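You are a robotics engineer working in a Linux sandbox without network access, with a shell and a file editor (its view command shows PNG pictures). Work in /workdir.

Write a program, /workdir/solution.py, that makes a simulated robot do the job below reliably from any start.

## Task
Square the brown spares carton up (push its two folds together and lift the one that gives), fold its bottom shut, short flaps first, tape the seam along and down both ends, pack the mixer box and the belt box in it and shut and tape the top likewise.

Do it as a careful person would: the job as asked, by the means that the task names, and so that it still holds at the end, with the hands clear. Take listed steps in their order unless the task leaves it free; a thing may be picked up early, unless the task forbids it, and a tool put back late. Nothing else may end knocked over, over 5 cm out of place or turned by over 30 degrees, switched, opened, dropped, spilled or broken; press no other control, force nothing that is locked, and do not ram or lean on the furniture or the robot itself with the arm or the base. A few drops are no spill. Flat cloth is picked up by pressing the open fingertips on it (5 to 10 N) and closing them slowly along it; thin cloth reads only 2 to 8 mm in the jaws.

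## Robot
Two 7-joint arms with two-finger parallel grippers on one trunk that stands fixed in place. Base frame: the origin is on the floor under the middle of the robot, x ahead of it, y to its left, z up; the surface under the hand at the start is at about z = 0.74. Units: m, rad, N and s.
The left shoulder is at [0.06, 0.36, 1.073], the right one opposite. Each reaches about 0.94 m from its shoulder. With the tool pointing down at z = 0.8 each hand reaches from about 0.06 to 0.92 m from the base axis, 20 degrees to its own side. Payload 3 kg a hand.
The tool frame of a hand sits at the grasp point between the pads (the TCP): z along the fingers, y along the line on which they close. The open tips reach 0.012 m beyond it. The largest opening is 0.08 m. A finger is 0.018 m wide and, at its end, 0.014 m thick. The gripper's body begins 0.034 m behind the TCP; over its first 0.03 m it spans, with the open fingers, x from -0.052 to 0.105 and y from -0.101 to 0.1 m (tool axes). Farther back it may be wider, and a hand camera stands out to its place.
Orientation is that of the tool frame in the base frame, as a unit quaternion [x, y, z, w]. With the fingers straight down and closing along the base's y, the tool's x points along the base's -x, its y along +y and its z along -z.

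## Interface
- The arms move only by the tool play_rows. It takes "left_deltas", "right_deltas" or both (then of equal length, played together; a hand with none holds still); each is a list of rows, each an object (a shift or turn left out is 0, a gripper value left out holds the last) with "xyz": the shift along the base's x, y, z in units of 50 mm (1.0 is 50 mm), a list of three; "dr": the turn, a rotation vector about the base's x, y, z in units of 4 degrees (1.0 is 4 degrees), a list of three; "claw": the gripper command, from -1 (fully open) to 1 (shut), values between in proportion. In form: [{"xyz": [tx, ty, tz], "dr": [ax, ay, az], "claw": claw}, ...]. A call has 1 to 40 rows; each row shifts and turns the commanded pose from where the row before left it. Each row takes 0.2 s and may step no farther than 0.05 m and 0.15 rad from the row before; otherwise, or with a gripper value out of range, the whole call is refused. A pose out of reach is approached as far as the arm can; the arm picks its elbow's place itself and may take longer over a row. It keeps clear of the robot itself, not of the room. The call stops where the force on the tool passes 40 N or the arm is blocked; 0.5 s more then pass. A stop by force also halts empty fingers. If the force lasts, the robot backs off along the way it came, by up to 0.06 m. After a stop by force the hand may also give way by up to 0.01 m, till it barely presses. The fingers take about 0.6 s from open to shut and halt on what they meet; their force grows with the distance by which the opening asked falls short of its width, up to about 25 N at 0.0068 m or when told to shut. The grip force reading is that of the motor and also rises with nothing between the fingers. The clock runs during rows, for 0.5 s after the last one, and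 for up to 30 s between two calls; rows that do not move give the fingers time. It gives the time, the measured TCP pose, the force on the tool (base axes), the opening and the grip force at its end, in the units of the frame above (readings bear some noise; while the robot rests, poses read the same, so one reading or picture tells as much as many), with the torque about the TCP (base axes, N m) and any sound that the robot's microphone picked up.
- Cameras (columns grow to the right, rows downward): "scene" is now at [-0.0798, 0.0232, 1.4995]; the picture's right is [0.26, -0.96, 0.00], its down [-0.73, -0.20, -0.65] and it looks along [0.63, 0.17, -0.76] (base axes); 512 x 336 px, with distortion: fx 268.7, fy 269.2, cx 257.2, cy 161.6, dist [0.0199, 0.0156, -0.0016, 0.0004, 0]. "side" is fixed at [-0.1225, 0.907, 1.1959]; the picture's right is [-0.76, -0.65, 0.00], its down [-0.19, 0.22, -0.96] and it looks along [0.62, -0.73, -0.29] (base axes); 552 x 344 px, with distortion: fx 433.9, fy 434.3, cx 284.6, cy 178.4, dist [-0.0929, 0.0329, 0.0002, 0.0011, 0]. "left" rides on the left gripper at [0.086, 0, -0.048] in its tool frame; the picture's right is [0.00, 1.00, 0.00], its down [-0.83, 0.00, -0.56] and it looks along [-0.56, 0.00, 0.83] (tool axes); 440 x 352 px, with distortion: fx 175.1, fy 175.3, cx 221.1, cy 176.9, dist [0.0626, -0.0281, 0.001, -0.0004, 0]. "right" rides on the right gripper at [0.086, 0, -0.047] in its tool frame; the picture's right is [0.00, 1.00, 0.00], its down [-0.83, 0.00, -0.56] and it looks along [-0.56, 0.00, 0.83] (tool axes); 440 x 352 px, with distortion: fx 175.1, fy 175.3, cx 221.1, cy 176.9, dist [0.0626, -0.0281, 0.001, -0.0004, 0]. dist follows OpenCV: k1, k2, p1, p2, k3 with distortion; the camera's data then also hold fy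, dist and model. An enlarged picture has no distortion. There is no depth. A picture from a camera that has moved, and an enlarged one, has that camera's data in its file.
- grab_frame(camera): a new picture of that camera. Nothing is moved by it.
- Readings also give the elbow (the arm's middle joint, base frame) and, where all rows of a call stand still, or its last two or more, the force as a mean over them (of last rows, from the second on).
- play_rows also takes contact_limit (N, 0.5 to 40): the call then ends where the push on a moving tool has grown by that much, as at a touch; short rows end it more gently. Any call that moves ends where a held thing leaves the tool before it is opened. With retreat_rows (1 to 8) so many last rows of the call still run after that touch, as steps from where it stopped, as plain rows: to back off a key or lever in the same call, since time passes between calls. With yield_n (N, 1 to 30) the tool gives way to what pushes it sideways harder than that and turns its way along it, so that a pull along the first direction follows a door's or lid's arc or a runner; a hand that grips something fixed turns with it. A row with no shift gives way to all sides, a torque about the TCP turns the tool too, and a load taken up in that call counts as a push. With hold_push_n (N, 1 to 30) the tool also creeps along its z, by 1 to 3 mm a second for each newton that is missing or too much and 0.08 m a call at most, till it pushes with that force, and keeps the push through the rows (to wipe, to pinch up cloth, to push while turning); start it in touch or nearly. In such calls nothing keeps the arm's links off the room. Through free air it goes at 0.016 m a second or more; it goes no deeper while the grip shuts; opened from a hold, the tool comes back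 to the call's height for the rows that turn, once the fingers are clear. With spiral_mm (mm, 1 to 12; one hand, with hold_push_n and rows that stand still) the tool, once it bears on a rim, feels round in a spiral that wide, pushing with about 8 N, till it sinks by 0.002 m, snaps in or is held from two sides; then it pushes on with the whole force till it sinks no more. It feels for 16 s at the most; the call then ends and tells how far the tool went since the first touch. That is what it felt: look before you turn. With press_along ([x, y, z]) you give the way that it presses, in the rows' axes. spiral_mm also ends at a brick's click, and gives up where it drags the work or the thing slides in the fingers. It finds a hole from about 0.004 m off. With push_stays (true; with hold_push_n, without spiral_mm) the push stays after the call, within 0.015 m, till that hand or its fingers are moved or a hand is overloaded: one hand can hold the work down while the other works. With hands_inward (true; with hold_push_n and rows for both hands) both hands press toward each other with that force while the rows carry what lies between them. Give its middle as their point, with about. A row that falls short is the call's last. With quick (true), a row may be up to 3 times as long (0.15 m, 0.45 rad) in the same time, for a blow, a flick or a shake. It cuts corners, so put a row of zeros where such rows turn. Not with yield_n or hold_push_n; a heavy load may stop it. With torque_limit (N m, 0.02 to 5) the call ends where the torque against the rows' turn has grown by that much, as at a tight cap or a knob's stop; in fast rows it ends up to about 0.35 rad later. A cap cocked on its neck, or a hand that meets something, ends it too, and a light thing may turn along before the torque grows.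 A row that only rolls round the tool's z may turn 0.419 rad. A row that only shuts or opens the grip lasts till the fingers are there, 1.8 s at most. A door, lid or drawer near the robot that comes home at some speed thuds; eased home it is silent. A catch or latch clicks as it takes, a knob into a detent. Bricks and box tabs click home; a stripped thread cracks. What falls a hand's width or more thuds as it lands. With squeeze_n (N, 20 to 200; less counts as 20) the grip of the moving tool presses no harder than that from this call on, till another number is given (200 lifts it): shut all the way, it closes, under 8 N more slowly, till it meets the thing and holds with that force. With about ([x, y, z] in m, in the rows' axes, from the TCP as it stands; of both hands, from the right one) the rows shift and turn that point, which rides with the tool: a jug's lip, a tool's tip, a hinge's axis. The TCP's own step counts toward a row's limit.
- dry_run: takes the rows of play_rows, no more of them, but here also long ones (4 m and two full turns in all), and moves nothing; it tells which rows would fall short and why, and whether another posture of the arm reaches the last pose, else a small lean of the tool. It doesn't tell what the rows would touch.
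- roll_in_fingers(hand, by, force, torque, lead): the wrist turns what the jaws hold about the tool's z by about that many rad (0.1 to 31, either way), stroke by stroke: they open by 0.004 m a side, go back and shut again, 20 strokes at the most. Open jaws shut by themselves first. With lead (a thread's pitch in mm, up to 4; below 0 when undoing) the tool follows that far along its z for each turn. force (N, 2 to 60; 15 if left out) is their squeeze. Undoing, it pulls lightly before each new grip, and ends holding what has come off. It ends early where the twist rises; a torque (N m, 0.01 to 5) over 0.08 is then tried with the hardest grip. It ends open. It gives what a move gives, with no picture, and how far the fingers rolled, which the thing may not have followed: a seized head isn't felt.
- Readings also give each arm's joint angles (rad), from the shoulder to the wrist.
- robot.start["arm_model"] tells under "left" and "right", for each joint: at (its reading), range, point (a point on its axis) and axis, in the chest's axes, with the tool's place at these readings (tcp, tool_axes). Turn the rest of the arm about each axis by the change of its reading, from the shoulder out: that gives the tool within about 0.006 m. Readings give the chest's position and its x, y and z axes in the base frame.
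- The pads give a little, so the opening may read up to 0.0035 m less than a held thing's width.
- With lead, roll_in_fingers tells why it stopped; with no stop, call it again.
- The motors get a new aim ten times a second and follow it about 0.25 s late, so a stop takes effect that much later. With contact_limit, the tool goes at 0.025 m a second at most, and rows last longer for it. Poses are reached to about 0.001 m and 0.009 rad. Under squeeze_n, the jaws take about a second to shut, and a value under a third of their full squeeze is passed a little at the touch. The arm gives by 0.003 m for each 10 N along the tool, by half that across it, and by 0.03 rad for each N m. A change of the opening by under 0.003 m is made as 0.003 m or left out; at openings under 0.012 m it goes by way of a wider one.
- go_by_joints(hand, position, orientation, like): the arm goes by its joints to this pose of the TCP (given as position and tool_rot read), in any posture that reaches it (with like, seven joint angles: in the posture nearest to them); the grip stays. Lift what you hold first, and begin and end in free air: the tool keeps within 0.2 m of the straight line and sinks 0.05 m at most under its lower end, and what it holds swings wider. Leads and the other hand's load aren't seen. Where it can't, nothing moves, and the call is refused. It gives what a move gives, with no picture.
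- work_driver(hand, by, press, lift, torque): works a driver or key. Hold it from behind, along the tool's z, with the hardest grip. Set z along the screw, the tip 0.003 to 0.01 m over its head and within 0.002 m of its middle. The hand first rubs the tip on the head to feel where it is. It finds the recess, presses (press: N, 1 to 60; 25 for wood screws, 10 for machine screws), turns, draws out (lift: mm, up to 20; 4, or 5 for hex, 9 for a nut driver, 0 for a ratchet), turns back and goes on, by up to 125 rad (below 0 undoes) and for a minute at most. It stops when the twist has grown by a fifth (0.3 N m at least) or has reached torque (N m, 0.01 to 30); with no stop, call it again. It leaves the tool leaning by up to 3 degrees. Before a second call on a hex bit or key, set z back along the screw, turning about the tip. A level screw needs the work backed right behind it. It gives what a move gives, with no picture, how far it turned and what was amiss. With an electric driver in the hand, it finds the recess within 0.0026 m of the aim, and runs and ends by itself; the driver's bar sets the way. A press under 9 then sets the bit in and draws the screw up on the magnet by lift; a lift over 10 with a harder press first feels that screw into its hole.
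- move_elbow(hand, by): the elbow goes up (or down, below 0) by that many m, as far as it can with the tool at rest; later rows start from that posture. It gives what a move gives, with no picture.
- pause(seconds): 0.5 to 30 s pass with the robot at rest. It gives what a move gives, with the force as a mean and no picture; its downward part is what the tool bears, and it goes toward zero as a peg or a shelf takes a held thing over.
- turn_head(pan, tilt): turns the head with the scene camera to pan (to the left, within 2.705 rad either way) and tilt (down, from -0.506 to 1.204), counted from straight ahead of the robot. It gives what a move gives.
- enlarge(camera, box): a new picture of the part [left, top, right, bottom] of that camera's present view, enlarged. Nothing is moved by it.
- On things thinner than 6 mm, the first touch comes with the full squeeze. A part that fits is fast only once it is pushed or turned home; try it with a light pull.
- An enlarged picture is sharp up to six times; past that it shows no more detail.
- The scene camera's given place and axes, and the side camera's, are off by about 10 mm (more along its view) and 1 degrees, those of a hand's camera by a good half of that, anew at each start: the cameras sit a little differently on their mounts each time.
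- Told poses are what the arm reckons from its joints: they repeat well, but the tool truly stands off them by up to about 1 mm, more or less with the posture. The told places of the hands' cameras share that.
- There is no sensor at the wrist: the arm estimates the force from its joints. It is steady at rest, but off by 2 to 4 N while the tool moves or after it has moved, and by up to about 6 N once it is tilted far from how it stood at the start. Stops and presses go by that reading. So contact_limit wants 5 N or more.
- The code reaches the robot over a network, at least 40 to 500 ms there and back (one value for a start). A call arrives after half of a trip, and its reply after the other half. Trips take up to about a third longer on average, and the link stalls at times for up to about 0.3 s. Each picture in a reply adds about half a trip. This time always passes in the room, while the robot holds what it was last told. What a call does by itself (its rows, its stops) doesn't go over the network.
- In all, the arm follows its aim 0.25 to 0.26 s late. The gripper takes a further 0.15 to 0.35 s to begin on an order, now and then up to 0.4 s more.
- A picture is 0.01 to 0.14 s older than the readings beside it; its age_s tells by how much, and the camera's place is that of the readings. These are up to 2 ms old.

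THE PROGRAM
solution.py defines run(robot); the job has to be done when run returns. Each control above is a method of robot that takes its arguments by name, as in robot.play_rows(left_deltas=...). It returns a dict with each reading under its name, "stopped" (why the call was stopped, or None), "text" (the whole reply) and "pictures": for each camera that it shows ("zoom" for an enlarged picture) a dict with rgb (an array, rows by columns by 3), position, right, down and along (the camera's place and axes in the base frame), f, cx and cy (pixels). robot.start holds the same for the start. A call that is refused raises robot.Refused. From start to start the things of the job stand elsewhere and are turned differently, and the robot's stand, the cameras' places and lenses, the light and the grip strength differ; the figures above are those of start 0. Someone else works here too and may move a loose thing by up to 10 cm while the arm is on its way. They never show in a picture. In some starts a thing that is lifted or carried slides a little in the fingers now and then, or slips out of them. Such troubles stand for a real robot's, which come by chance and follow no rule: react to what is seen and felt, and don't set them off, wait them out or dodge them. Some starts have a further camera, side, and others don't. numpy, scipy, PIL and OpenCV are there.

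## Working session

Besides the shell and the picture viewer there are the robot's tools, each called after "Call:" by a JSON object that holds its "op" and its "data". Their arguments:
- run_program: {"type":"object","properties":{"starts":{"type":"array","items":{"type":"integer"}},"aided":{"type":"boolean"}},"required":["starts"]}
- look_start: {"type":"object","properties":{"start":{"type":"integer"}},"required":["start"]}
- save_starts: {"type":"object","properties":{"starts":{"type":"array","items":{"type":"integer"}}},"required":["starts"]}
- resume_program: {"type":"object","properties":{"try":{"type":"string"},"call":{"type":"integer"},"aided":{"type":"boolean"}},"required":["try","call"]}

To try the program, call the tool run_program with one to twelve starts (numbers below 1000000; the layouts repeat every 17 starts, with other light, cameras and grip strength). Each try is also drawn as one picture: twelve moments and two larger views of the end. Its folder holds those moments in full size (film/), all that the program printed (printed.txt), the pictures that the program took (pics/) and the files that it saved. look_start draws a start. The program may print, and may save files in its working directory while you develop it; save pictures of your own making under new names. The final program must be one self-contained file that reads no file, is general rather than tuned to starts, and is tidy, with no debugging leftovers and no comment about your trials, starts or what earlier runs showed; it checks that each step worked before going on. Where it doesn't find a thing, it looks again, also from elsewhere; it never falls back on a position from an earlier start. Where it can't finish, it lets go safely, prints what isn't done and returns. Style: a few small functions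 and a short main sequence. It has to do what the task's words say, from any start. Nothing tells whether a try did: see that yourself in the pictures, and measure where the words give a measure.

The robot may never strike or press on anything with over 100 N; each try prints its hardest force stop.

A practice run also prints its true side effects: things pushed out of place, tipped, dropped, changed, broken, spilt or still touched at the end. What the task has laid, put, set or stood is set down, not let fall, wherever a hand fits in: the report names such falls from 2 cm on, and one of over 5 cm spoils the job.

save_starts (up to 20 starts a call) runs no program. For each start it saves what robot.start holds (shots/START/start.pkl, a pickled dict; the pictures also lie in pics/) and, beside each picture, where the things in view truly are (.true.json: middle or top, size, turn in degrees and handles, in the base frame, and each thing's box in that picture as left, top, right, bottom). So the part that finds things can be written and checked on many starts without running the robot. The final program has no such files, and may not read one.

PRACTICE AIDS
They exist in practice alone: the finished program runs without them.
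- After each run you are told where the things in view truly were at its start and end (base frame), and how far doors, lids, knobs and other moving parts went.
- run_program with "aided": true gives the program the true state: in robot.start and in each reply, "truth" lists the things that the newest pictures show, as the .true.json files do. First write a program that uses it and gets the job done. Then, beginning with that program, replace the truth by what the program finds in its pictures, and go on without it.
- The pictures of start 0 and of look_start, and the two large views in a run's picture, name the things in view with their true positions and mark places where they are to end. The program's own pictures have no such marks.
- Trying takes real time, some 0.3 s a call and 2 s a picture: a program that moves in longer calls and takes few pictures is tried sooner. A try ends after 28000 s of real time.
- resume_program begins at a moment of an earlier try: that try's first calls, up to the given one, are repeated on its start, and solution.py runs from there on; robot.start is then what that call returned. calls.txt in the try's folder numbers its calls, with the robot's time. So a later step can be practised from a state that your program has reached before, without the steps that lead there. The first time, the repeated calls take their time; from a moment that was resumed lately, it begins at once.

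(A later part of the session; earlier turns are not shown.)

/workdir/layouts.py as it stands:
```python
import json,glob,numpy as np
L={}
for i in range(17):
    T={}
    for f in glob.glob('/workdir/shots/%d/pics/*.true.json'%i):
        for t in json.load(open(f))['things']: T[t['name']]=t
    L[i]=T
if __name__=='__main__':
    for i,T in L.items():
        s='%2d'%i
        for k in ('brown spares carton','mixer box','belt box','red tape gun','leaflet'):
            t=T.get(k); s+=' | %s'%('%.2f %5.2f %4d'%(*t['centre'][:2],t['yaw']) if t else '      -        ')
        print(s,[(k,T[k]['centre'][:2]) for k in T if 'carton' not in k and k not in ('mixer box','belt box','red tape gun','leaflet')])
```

```bash
cd /workdir && ls && cat core.py && cat skills.py
```

```text
aid.py
core.py
kin.py
last.sh
layouts.py
lib0.py
mk.sh
mont.py
pics
reach.py
runs
shots
skills.py
solution.py
start0
vis.py
import cv2
import numpy as np
from scipy.optimize import least_squares
from scipy.spatial.transform import Rotation

X, Y, Z = np.eye(3)
HANDS = ("left", "right")
TABLE = 0.74
TIP = 0.012                      # the fingertips stand this far beyond the TCP
LENGTH, WIDTH, WALL, FLAP, CARD = 0.22, 0.15, 0.102, 0.075, 0.003


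class Trouble(Exception):
    """A step did not work."""


def cs(degrees):
    return np.cos(np.radians(degrees)), np.sin(np.radians(degrees))


def shift(x=0.0, y=0.0, z=0.0):
    T = np.eye(4)
    T[:3, 3] = x, y, z
    return T


def turn(axis, degrees):
    T = np.eye(4)
    T[:3, :3] = Rotation.from_rotvec(np.radians(degrees) * axis).as_matrix()
    return T


def spot(x, y, yaw):
    """A frame on the table top."""
    return shift(x, y, TABLE) @ turn(Z, yaw)


def yaw_of(T):
    return np.degrees(np.arctan2(T[1, 0], T[0, 0]))


def wrap(degrees, period=360):
    return (degrees + period / 2) % period - period / 2


def tips(x, y, z, camera, lean=0.0):
    """The tool pointing down with its fingertips at x, y, z, its camera on the bearing
    `camera`, and leaning toward the camera by `lean`."""
    return shift(x, y, z) @ turn(Z, camera) @ turn(Y, lean) @ turn(X, 180) @ shift(z=-TIP)


def step_between(A, B):
    return B[:3, 3] - A[:3, 3], Rotation.from_matrix(B[:3, :3] @ A[:3, :3].T).as_rotvec()


def way_between(A, B, parts=8):
    """Frames on the table that lead from A to B."""
    d, r = step_between(A, B)
    return [shift(*(k * d)) @ A @ turn(Z, k * np.degrees(r[2])) for k in np.linspace(0, 1, parts + 1)[1:]]


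class Arms:
    """Moves the hands through absolute poses."""

    def __init__(self, robot):
        self.robot, self.now, self.sounds = robot, dict(robot.start), []
        self.aim = {hand: self.pose(hand) for hand in HANDS}

    def note(self, reply):
        self.now.update(reply)
        self.sounds += str(reply.get("heard") or "").replace(",", " ").split()
        return reply

    def pose(self, hand):
        T = shift(*self.now[hand + "_position"])
        T[:3, :3] = Rotation.from_quat(self.now[hand + "_tool_rot"]).as_matrix()
        return T

    def force(self, hand):
        return np.array(self.now[hand + "_force"])

    def rows(self, paths, step, swing):
        rows = {hand: [] for hand in paths}
        for i in range(max(map(len, paths.values()))):
            goals = {hand: path[min(i, len(path) - 1)] for hand, path in paths.items()}
            steps = {hand: step_between(self.aim[hand], goal) for hand, goal in goals.items()}
            n = 1 + int(max(max(np.linalg.norm(d) / step, np.linalg.norm(r) / swing) for d, r in steps.values()))
            for hand, (d, r) in steps.items():
                rows[hand] += [{"xyz": list(d / n / 0.05), "dr": list(np.degrees(r) / n / 4)} for _ in range(n)]
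            self.aim.update(goals)
        return rows

    def move(self, step=0.04, swing=0.13, gap=None, settle=0, **paths_and_options):
        paths = {hand: paths_and_options.pop(hand) for hand in HANDS if hand in paths_and_options}
        rows = self.rows(paths, step, swing)
        for played in rows.values():
            played += [{"xyz": [0, 0, 0]} for _ in range(settle)]
            if gap is not None:
                played[0]["claw"] = 1 - gap / 0.04
        for i in range(0, len(played), 40):
            part = {hand + "_deltas": rows[hand][i:i + 40] for hand in rows}
            reply = self.note(self.robot.play_rows(**part, **paths_and_options))
            if reply["stopped"]:
                break
        off = max(np.linalg.norm(step_between(self.aim[hand], self.pose(hand))[0]) for hand in rows)
        short = "short" in reply["text"] and off > 0.004
        if reply["stopped"] or short or off > 0.02 or "hold_push_n" in paths_and_options:
            self.aim.update({hand: self.pose(hand) for hand in rows})
        if (reply["stopped"] and "contact_limit" not in paths_and_options) or short or (off > 0.02 and not reply["stopped"]):
            print(reply["text"][-900:])
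            raise Trouble(reply["stopped"] or "a pose was out of reach")
        return not reply["stopped"]

    def both(self, frame, path, **options):
        """The left hand follows the path, the right one its image half a turn about the frame's z."""
        return self.move(left=[frame @ T for T in path], right=[frame @ turn(Z, 180) @ T for T in path], **options)

    def grip(self, hand, gap):
        self.note(self.robot.play_rows(**{hand + "_deltas": [{"claw": 1 - gap / 0.04}]}))
        return self.now[hand + "_finger_gap"]

    def wait(self, seconds):
        self.note(self.robot.pause(seconds=seconds))


PARK = {"left": tips(0.5, 0.24, 1.08, 180), "right": tips(0.5, -0.44, 1.08, 180)}
POSTURE = {"left": [-0.14, -0.2, -0.12, 2.3, 0.0, 1.0, -0.25], "right": [-0.1, -0.2, -0.08, 2.3, 0.0, 1.0, -0.18]}
FLAT = LENGTH + WIDTH
UPSIDE_DOWN, UPRIGHT = 0.176, 0.102          # height of the long flaps' creases over the table


def park(arms):
    arms.move(**{hand: [PARK[hand]] for hand in HANDS})
    for hand in HANDS:
        if np.abs(np.subtract(arms.now[hand + "_joint angles"], POSTURE[hand])).max() > 0.35:
            arms.note(arms.robot.go_by_joints(hand=hand, position=list(PARK[hand][:3, 3]), orientation=[0, 1, 0, 0], like=POSTURE[hand]))
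            arms.aim[hand] = PARK[hand]


def drag_flat(arms, start, goal):
    press = lambda z: tips(-0.12, 0, z, 180)
    arms.both(start, [press(0.12), press(0.018)], gap=0.06)
    arms.both(start, [press(0.0045)], step=0.004, settle=2); say(arms, 'pressed')
    way = way_between(start, goal)
    arms.move(left=[F @ press(0.0045) for F in way], right=[F @ turn(Z, 180) @ press(0.0045) for F in way], step=0.015, swing=0.06, settle=2); say(arms, 'dragged')
    arms.both(goal, [press(0.1)])


def square_up(arms, flat):
    base = flat @ shift(-FLAT / 2)

    def stop(inward, z=0.0015):
        return base @ tips(inward - 0.009, 0, z, 180)

    def behind(angle):
        return stop(0.002 - max(0, 0.043 - 0.059 / np.tan(np.radians(angle))))

    def lifter(angle, inward=0.0, lean=0.0, press=0.0):
        c, s = cs(angle)
        fold = shift(LENGTH + (WIDTH - press) * c - inward, 0, CARD + (WIDTH - press) * s)
        return base @ fold @ tips(0, 0, 0, 0, -lean) @ shift(0.009 + 0.003 * min(1, angle / 60), 0, 0.007 if angle else 0.0015)

    beside = lifter(0, -0.012)
    arms.move(left=[stop(-0.012, 0.1), stop(-0.012, 0.018)], right=[shift(z=0.1) @ beside, shift(z=0.017) @ beside], gap=0.06)
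    arms.move(left=[stop(-0.012), stop(0.012)], right=[beside, lifter(0, 0.012)], step=0.004, settle=2); say(arms, 'push')
    stages = [(7, 0.012, 0), (12, 0.008, 0), (20, 0.005, 0), (28, 0.003, 5), (36, 0.002, 10), (45, 0.002, 15)]
    arms.move(left=[stop(inward) for _, inward, _ in stages], right=[lifter(*stage) for stage in stages], step=0.005); say(arms, 45)
    stages = [(52, 20, 0), (60, 25, 0), (70, 32, 0), (80, 40, 0.001), (85, 45, 0.002), (90, 45, 0.004)]
    arms.move(left=[behind(angle) for angle, _, _ in stages], right=[lifter(angle, 0.002, lean, press) for angle, lean, press in stages], step=0.006, settle=2); say(arms, 90)
    arms.move(left=[stop(-0.05, 0.008), stop(-0.07, 0.03), stop(-0.19, 0.15)]); say(arms, 'left away')
    arms.move(right=[lifter(angle, 0, 45, 0.005) for angle in (95, 102, 110)], step=0.008); say(arms, 110)
    arms.move(right=[lifter(angle, 0, 45, 0.005) for angle in (118, 125, 130, 133)], step=0.008); say(arms, 135)
    arms.wait(15); say(arms, 'held')
    back = [(130, 0.005), (125, 0.005), (118, 0.004), (110, 0.003), (102, 0.002), (95, 0), (90, -0.004), (88, -0.02), (88, -0.08)]
    arms.move(right=[lifter(angle, min(0, press / 2), 45, press) for angle, press in back], step=0.01); say(arms, 'done')


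def swing_up(arms, hand, lying, long, high, goal, lean=0):
    """Stands a lying carton on its far end by its upper near flap. lying: x along that flap's crease, y to the far end."""
    hold = shift(0, 0.016 - long / 2, (high - CARD) / 2) @ turn(X, -90) @ turn(Z, 180) @ turn(Y, -lean)
    grasp = lying @ shift(z=high / 2) @ hold
    arms.move(**{hand: [shift(z=0.08) @ grasp @ shift(z=-0.06), grasp @ shift(z=-0.045), grasp]}, gap=0.05); say(arms, 'at flap')
    print(arms.grip(hand, 0))
    d, yaw = step_between(lying, goal)[0], wrap(yaw_of(goal) - yaw_of(lying))
    way = [shift(z=0.015) @ grasp]
    for k in np.linspace(0, 1, 10)[1:]:
        c, s = cs(90 * k)
        way.append(shift(*(k * d)) @ lying @ shift(z=0.015 + (long * s + high * c) / 2) @ turn(Z, k * yaw) @ turn(X, -90 * k) @ hold)
    arms.move(**{hand: way}, step=0.025, swing=0.1, settle=2); say(arms, 'hang')
    arms.move(**{hand: [shift(z=-0.015) @ way[-1]]}, step=0.004); say(arms, 'down')
    arms.grip(hand, 0.05)
    arms.move(**{hand: [shift(z=0.08) @ way[-1]]}); say(arms, 'free')


def stand_up(arms, tube, goal):
    swing_up(arms, "left", tube, WALL + 2 * FLAP, WIDTH + 2 * CARD, goal, LEAN0)


def on_flap(crease, angle, along, lean, pad, face=1):
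    """Where the fingertips' middle is, (outward, up), when they touch a flap `along` from its crease."""
    c, s = cs(angle)
    off = face * (pad * abs(cs(angle + lean)[0]) + (CARD if face > 0 else 0))
    return crease[0] - along * s + off * c, crease[1] + along * c + off * s


def fold_short_flaps(arms, carton, rim):
    lean, carton = 12, carton @ turn(Z, 180)

    def straddle(angle, out=0.0, up=0.0):
        x, z = on_flap((LENGTH / 2, rim - 0.004), angle, np.interp(angle, [10, 75], [0.064, 0.042]), lean, 0.007)
        return shift(x + out, 0, z + up) @ turn(Y, lean) @ shift(0.047) @ tips(0, 0, 0, 270)

    arms.both(carton, [straddle(0, 0.015, 0.04)], gap=0.08)
    arms.both(carton, [straddle(0, 0.015)] + [straddle(angle) for angle in range(0, 91, 10)], step=0.01); say(arms, 90)
    arms.both(carton, [straddle(angle) for angle in (105, 120, 135, 148, 158)], step=0.008); say(arms, 158)
    arms.wait(5)
    arms.both(carton, [straddle(angle) for angle in (135, 110, 90)] + [straddle(80, 0.005, 0.01), straddle(80, 0.02, 0.11)], step=0.015); say(arms, 'shorts')


def long_flap_tips(rim, angle, lean, face=1, off=0.0, up=0.0):
    y, z = on_flap((WIDTH / 2, rim), angle, 0.053, lean, 0.009, face)
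    return tips(0, y + off, z + up, 90, lean)


def fold_long_flaps(arms, carton, rim, start=0):
    lean = lambda angle: np.interp(angle, [-50, 0], [50, 32])
    push = lambda angle, off=0.0, up=0.0: long_flap_tips(rim, angle, lean(angle), 1, off, up)
    arms.both(carton, [push(start, 0.04, 0.09), push(start, 0.04)], gap=0.06)
    arms.both(carton, [push(angle) for angle in range(start, 91, 15)] + [push(95)], step=0.01, swing=0.08); say(arms, 'longs down')
    arms.wait(20)
    arms.both(carton, [push(angle) for angle in (75, 60, 45)] + [push(30, 0.01), push(30, 0.02, 0.1)], step=0.015); say(arms, 'longs')


def spread_long_flaps(arms, carton):
    push = lambda angle, off=0.0, up=0.0: long_flap_tips(UPRIGHT, angle, 22, -1, off, up)
    arms.both(carton, [push(0, -0.018, 0.09)], gap=0.06)
    arms.both(carton, [push(0, -0.018)] + [push(-angle) for angle in range(0, 106, 15)], step=0.01); say(arms, 'spread down')
    arms.wait(3)
    arms.both(carton, [push(-angle) for angle in (80, 55, 35)] + [push(-25, 0, 0.1)], step=0.015); say(arms, 'spread')


GRIP_AT = 0.045
ROLLER = (0.235 - GRIP_AT, -0.0345)


def take_gun(arms, gun):
    grasp = gun @ tips(GRIP_AT, 0, 0.015, 180)
    arms.move(right=[shift(z=0.15) @ grasp, shift(z=0.04) @ grasp], gap=0.06)
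    arms.move(right=[grasp], step=0.015)
    print('gap', arms.grip("right", 0))
    arms.move(right=[shift(z=0.03) @ grasp], step=0.01)
    arms.move(right=[shift(z=0.26) @ grasp])
    return grasp


def return_gun(arms, grasp):
    arms.move(right=[shift(z=0.26) @ grasp, shift(z=0.02) @ grasp])
    arms.move(right=[grasp], step=0.004); say(arms, 'gun down')
    arms.grip("right", 0.06)
    arms.move(right=[shift(z=0.15) @ grasp])


class Roller:
    """Poses of the hand that holds the gun, told by the place of the roller's middle along and over the seam."""
    RADIUS = 0.0105

    def __init__(self, arms, lid):
        self.arms, self.lid, self.lever = arms, lid, np.array(ROLLER)

    def at(self, x, z, lean):
        """lean: of the handle from upright, in the way of travel."""
        return self.lid @ shift(x, 0, z) @ turn(Y, -lean) @ turn(X, -90) @ turn(Z, -90) @ shift(self.lever[0], -self.lever[1])

    def on(self, x, z, lean, normal, force):
        """Pressed on the point x, z of the card, against the arm's give."""
        n, arm = np.array(cs(normal)), self.lever @ [cs(lean), cs(lean + 90)]
        return self.at(*([x, z] + self.RADIUS * n - force * (0.0005 * n + 0.02 * arm * (arm @ n))), lean)

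    def bear(self, x, z, lean, normal, force):
        """Presses on the card and learns where it is: a wall's place, or the gun's length."""
        n = np.array([cs(normal)[0], 0, cs(normal)[1]])
        for _ in range(5):
            self.arms.move(right=[self.on(x, z, lean, normal, force)], step=0.003, settle=2)
            felt = np.linalg.solve(self.lid, self.arms.pose("right") @ [-self.lever[0], self.lever[1], 0, 1])[:3]
            off = (felt - [x, 0, z]) @ n - self.RADIUS
            gsay(self.arms, 'bear %.1f' % (off * 1e3), self.lid)
            self.lid = self.lid @ shift(off * n[0])
            self.lever[0] += off * n[2]
            if abs(off) < 0.0012:
                return
        raise Trouble("the roller does not meet the carton")


def tape_seam(arms, carton, rim, wall=6.5, top=9.0):
    lid = carton @ shift(z=rim + CARD)
    end, tail, roller = LENGTH / 2 + CARD, -0.052, Roller(arms, lid)
    at, on = roller.at, roller.on
    clamp = lambda z: lid @ tips(-0.06, 0, z + 0.002, 180, 12)
    steady = lambda z: lid @ tips(0.02, 0.06, z + 0.005, 90, 35)
    tsay = lambda tag: gsay(arms, tag, lid)
    arms.move(right=[at(0, 0.1, 0), at(end + 0.027, 0.1, 0), at(end + 0.027, 0.02, 0)])
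    arms.move(left=[shift(z=0.06) @ PARK['left'], clamp(0.12), clamp(0.055)], gap=0.065)
    arms.move(left=[clamp(-0.007)], step=0.008, settle=2); tsay('clamp')
    arms.move(right=[at(end + 0.024, tail, -5)], step=0.02)
    roller.bear(end, tail, -5, 0, wall)
    arms.move(right=[on(end, 0, -5, 0, wall)], step=0.004, settle=2); tsay('up')
    arms.move(right=[at(end + x, z, -5) for x, z in ((-0.001, 0.006), (-0.005, 0.01), (-0.013, 0.0095), (-0.02, 0.007))], step=0.003, settle=2); tsay('corner')
    roller.bear(end - 0.023, 0, -5, 90, top)
    arms.move(right=[on(0.07, 0, -5, 90, top)], step=0.005, settle=2); tsay('top')
    arms.move(left=[clamp(0.06), steady(0.06), steady(0.01)], step=0.03)
    arms.move(left=[steady(-0.007)], step=0.004, settle=2); tsay('steady')
    arms.move(right=[on(0, 0, 10, 90, top), on(0.006 - end, 0, 35, 90, 0.8 * top)], step=0.006, settle=2); tsay('top')
    arms.move(right=[at(-end - x, z, lean) for x, z, lean in ((0.004, 0.006, 40), (0.011, 0.001, 46), (0.0115, -0.008, 52))], step=0.003, swing=0.04, settle=2); tsay('corner')
    roller.bear(-end, -0.012, 52, 180, wall)
    arms.move(right=[on(-end, tail, 52, 180, wall)], step=0.004, settle=2); tsay('down')
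    for lean in (45, 41, 38, 35, 32):
        c, s = cs(90 - lean)
        arms.move(right=[on(-end - max(0, -0.013 * c + 0.0255 * s - 0.012), tail, lean, 180, wall)], swing=0.03, settle=2); tsay(lean)
    arms.move(right=[at(-end - 0.04, tail, 32)], step=0.005, settle=2); tsay('off')
    arms.move(right=[at(-end - 0.04, 0.08, 5), at(-0.05, 0.1, 0)]); tsay('away')
    arms.move(left=[steady(0.08), PARK['left']])


def shunt(arms, carton, rim, goal):
    """Slides the standing carton to the goal between the fingers of both hands."""
    side = lambda out, up=0.0: tips(0, WIDTH / 2 + CARD + 0.008 + out, rim - 0.025 + up, 90, 25)
    arms.both(carton, [side(0.025, 0.12), side(0.025)], gap=0.08)
    arms.both(carton, [side(-0.002)], step=0.004, settle=2); say(arms, 'shunt')
    way = way_between(carton, goal)
    arms.move(left=[F @ side(-0.002) for F in way], right=[F @ turn(Z, 180) @ side(-0.002) for F in way], step=0.01, swing=0.05, settle=2); say(arms, 'shunted')
    arms.both(goal, [side(0.02)], step=0.008)
    arms.both(goal, [side(0.025, 0.12)])


def turn_over(arms, carton, goal):
    """A quarter turn between the two hands, then another by a top flap."""
    long, high = LENGTH + 2 * CARD, UPSIDE_DOWN + CARD

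    def hand(side, angle, out, up=0.0):
        c, s = cs(angle)
        middle = carton @ shift(z=up + (high * c + long * s) / 2) @ turn(Y, angle)
        return middle @ shift(-0.05, 0, 0.055) @ turn(Y, -40) @ tips(0, side * (WIDTH / 2 + CARD + out), 0, -side * 90, -87)

    def play(way, **options):
        return arms.move(left=[hand(1, *q) for q in way], right=[hand(-1, *q) for q in way], **options)

    play([(0, 0.06, 0.12), (0, 0.04), (0, 0.018)], gap=0.04)
    play([(0, -0.003)], step=0.004, settle=2); say(arms, 'squeezed')
    play([(angle, -0.003, 0.01) for angle in range(0, 91, 10)], step=0.015, swing=0.08, settle=2); say(arms, 'turned')
    play([(90, -0.003)], step=0.004); say(arms, 'down')
    play([(90, 0.02)], step=0.008)
    play([(90, 0.05, 0.03), (90, 0.06, 0.12)]); say(arms, 'rolled')
    park(arms)
    swing_up(arms, "left", carton @ turn(Z, -90), high, long, goal @ turn(Z, -90), LEAN)


def pack(arms, box, height, carton, floor):
    lean = -12
    box = box @ turn(Z, 180 * (abs(wrap(yaw_of(box) - 110)) > 90))
    hold = tips(0, 0, height - 0.014, 0, lean)
    arms.move(left=[shift(z=0.2) @ box @ hold, shift(z=0.04) @ box @ hold], gap=0.08)
    arms.move(left=[box @ hold], step=0.012)
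    print('gap', arms.grip("left", 0))
    goal = carton @ shift(z=floor) @ turn(Z, 90) @ hold
    over = shift(z=0.205 - floor) @ goal
    arms.move(left=[shift(z=0.205) @ box @ hold, over], settle=2); say(arms, 'over')
    arms.move(left=[shift(z=0.02) @ goal], step=0.015, settle=2); say(arms, 'in')
    arms.move(left=[goal], step=0.004, settle=2); say(arms, 'down'); zoom(arms, 'side', carton @ shift(z=0.12), 0.15)
    arms.grip("left", 0.075)
    arms.move(left=[over], step=0.02); say(arms, 'out')


LEAN=20;LEAN0=0
```

```bash
cd /workdir && cat aid.py && cat vis.py && cat mk.sh && python3 layouts.py
```

```text
np.set_printoptions(precision=3, suppress=True, linewidth=200)
TRUTH = {}
CAMS = {}
_note = Arms.note
def _note2(self, reply):
    for t in reply.get('truth') or []: TRUTH[t['name'].replace('brown spares carton', '').strip() or 'carton'] = t
    return _note(self, reply)
Arms.note = _note2
def snap(arms, cam='scene'):
    CAMS[cam] = arms.note(arms.robot.grab_frame(camera=cam))['pictures'][cam]; return CAMS[cam]
def zoom(arms, cam, T, r):
    if cam not in arms.robot.start['pictures'] and cam not in CAMS:
        try: snap(arms, cam)
        except Exception: return
    if cam in HANDS or cam not in CAMS: snap(arms, cam)
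    pic = CAMS[cam]; P = T[:3, 3] - pic['position']; d = P @ pic['along']; f = pic['f']
    u, v, k = pic['cx'] + f * (P @ pic['right']) / d, pic['cy'] + f * (P @ pic['down']) / d, r * f / d; h, w = pic['rgb'].shape[:2]
    try: return arms.note(arms.robot.enlarge(camera=cam, box=[int(max(0, u - k * 1.4)), int(max(0, v - k)), int(min(w, u + k * 1.4)), int(min(h, v + k))]))
    except Exception as e: print('no zoom')
def state(arms):
    T = {t['name'].replace('brown spares carton', '').strip() or 'carton': t for t in arms.now.get('truth') or []}
    ab = lambda n: ''.join(w[0] for w in n.split()).replace('bbf', 'Bb').replace('btf', 'Bt')
    a = ' '.join('%s=%d' % (ab(n), t['now']) for n, t in sorted(T.items()) if 'now' in t and abs(t['now']) >= 1.5 and n not in ('back wall', 'right wall'))
    c = T.get('carton'); return a + ('' if c is None else ' %s y%d t%d' % (c['centre'], c['yaw'], c['tilt']))
def say(arms, tag):
    print(tag, 't%.0f' % arms.now['time_s'], 'L', arms.force('left').round(), 'R', arms.force('right').round(), '|', state(arms), *[s for s in arms.sounds if s != 'rip']); arms.sounds.clear()
def gsay(arms, tag, lid):
    c = (np.linalg.inv(lid) @ arms.pose('right') @ shift(-ROLLER[0], ROLLER[1]))[:3, 3] * 1e3
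    print(tag, 'roller', c.round(1), 'F', (arms.force('right') @ lid[:3, :3]).round(1), arms.now['right_finger_gap'], 'LF', (arms.force('left') @ lid[:3, :3]).round(), (np.linalg.inv(lid) @ t_carton())[:2, 3].round(3) if 'carton' in TRUTH else '', *arms.sounds); arms.sounds.clear()
def t_flat():
    c = TRUTH['carton']; return spot(*c['centre'][:2], c['yaw']) @ shift(0.075)
def t_tube():
    c = TRUTH['carton']; return spot(*c['centre'][:2], c['yaw'])
def t_carton():
    c = TRUTH['carton']; n = np.array([-cs(c['yaw'])[1], cs(c['yaw'])[0]]); p = np.array(c['centre'][:2])
    m = np.mean([t['centre'][:2] for k, t in TRUTH.items() if 'now' in t], axis=0)
    return spot(*(p + n * 0.0765 * np.sign((m - p) @ n)), wrap(c['yaw'], 180))
def t_gun():
    g = TRUTH['red tape gun']; return spot(*g['handles'][0][:2], g['yaw'])
def t_box(name):
    g = TRUTH[name]; return spot(*g['centre'][:2], g['yaw'])
def joints(arms): print('  q', np.array(arms.now['left_joint angles']).round(2), np.array(arms.now['right_joint angles']).round(2))
def ends(arms,C,rim):
    C=C@shift(z=rim-0.105)
    arms.move(right=[C@tips(0,-0.1,0.3,270,0),C@tips(0.12,-0.03,0.2,350,0),C@tips(0.14,-0.02,0.135,350,5)]); zoom(arms,'right',C@shift(0.11,0,0.07),0.06)
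    arms.move(right=[C@tips(0.1,-0.03,0.2,350,0),C@tips(0.0,-0.12,0.25,270,10),C@tips(-0.15,-0.02,0.2,180,0),C@tips(-0.17,0,0.13,180,20)]); zoom(arms,'right',C@shift(-0.11,0,0.07),0.06)
    arms.move(right=[C@tips(-0.15,-0.02,0.25,180,0)])
import json,cv2,numpy as np
def load(f):
    p=json.load(open(f[:-4]+'.json')); p={k:(np.array(v) if isinstance(v,list) else v) for k,v in p.items()}
    p['rgb']=cv2.imread(f)[...,::-1].copy(); return p
def ray(p,uv):
    uv=np.atleast_2d(np.array(uv,float))
    K=np.array([[p['f'],0,p['cx']],[0,p.get('fy',p['f']),p['cy']],[0,0,1]])
    n=cv2.undistortPoints(uv[:,None],K,np.array(p.get('dist',np.zeros(5)),float))[:,0]
    return p['along']+n[:,:1]*p['right']+n[:,1:]*p['down']
def hit(p,uv,n,d):
    r=ray(p,uv); n=np.array(n,float); return p['position']+r*((d-p['position']@n)/(r@n))[:,None]
def proj(pic,P):
    P=np.atleast_2d(P)-pic['position']
    x=P@pic['right']/(P@pic['along']); y=P@pic['down']/(P@pic['along'])
    if 'dist' in pic:
        k1,k2,p1,p2,k3=pic['dist']; r2=x*x+y*y; k=1+k1*r2+k2*r2*r2+k3*r2**3
        x,y=x*k+2*p1*x*y+p2*(r2+2*x*x), y*k+p1*(r2+2*y*y)+2*p2*x*y
    return np.column_stack([pic['cx']+pic['f']*x,pic['cy']+pic.get('fy',pic['f'])*y])
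def ortho(p,o,ex,ey,w,h,res):
    g=np.mgrid[0:h,0:w]; P=np.array(o)+g[1][...,None]*res*np.array(ex)+g[0][...,None]*res*np.array(ey)
    uv=proj(p,P.reshape(-1,3)).reshape(h,w,2).astype(np.float32)
    return cv2.remap(p['rgb'],uv[...,0],uv[...,1],cv2.INTER_CUBIC)
#!/bin/bash
cd /workdir; cat core.py skills.py aid.py - > solution.py
 0 | 0.59 -0.00  -15 | 0.66  0.24 -178 | 0.44  0.29  155 | 0.54 -0.28    8 |       -         []
 1 | 0.58 -0.04  -90 | 0.56  0.24   63 | 0.74  0.25   80 | 0.62 -0.44   10 |       -         []
 2 | 0.65  0.01  -83 | 0.47  0.14   94 | 0.59  0.25   57 | 0.67 -0.38   24 |       -         []
 3 | 0.57 -0.13 -109 | 0.49  0.12  168 | 0.69  0.08   16 | 0.57 -0.57   22 | 0.97 -0.22  -98 [('invoice binder', [0.99, 0.33])]
 4 | 0.60 -0.13  -72 | 0.60  0.20  153 | 0.50  0.07   49 | 0.62 -0.51   -9 | 0.94 -0.17  -93 []
 5 | 0.67 -0.10  -73 | 0.70  0.18  -11 | 0.55  0.22  -42 | 0.60 -0.45    0 |       -         []
 6 | 0.58 -0.14  -90 | 0.67  0.18  172 | 0.48  0.05  154 | 0.62 -0.54   10 |       -         []
 7 | 0.53 -0.12  -73 | 0.40  0.10 -134 | 0.59  0.10  107 |       -         |       -         [('invoice binder', [0.94, 0.33])]
 8 | 0.65  0.04  -68 | 0.53  0.24  154 | 0.71  0.26  -93 | 0.66 -0.40  -13 |       -         []
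 9 | 0.43 -0.07  -80 | 0.65  0.17    5 | 0.47  0.13  120 | 0.52 -0.45   34 | 0.87 -0.04 -103 [('invoice binder', [0.94, 0.43])]
10 | 0.55 -0.14  -88 | 0.53  0.22  -85 | 0.66  0.08 -141 | 0.64 -0.52   35 |       -         []
11 |       -         | 0.48  0.20   45 | 0.54  0.07   44 | 0.57 -0.54   19 | 0.88 -0.18  -74 [('invoice binder', [0.89, 0.33])]
12 | 0.53 -0.15  -90 | 0.37  0.06  103 | 0.55  0.08  134 | 0.58 -0.53    6 |       -         [('invoice binder', [0.89, 0.33])]
13 | 0.60 -0.15  -80 | 0.67  0.07  -23 | 0.80 -0.12 -169 | 0.69 -0.55    9 |       -         []
14 | 0.37 -0.12  -94 | 0.30  0.12  -85 | 0.56  0.06  164 | 0.49 -0.48   23 | 0.84 -0.14  -87 [('invoice binder', [0.89, 0.33])]
15 | 0.66 -0.07 -115 | 0.49  0.15  -90 | 0.63  0.23  101 | 0.58 -0.53   26 |       -         []
16 | 0.43 -0.12 -111 | 0.33  0.16 -162 | 0.55  0.09 -157 | 0.41 -0.51   22 | 0.84 -0.11  -89 [('invoice binder', [0.84, 0.33])]
```

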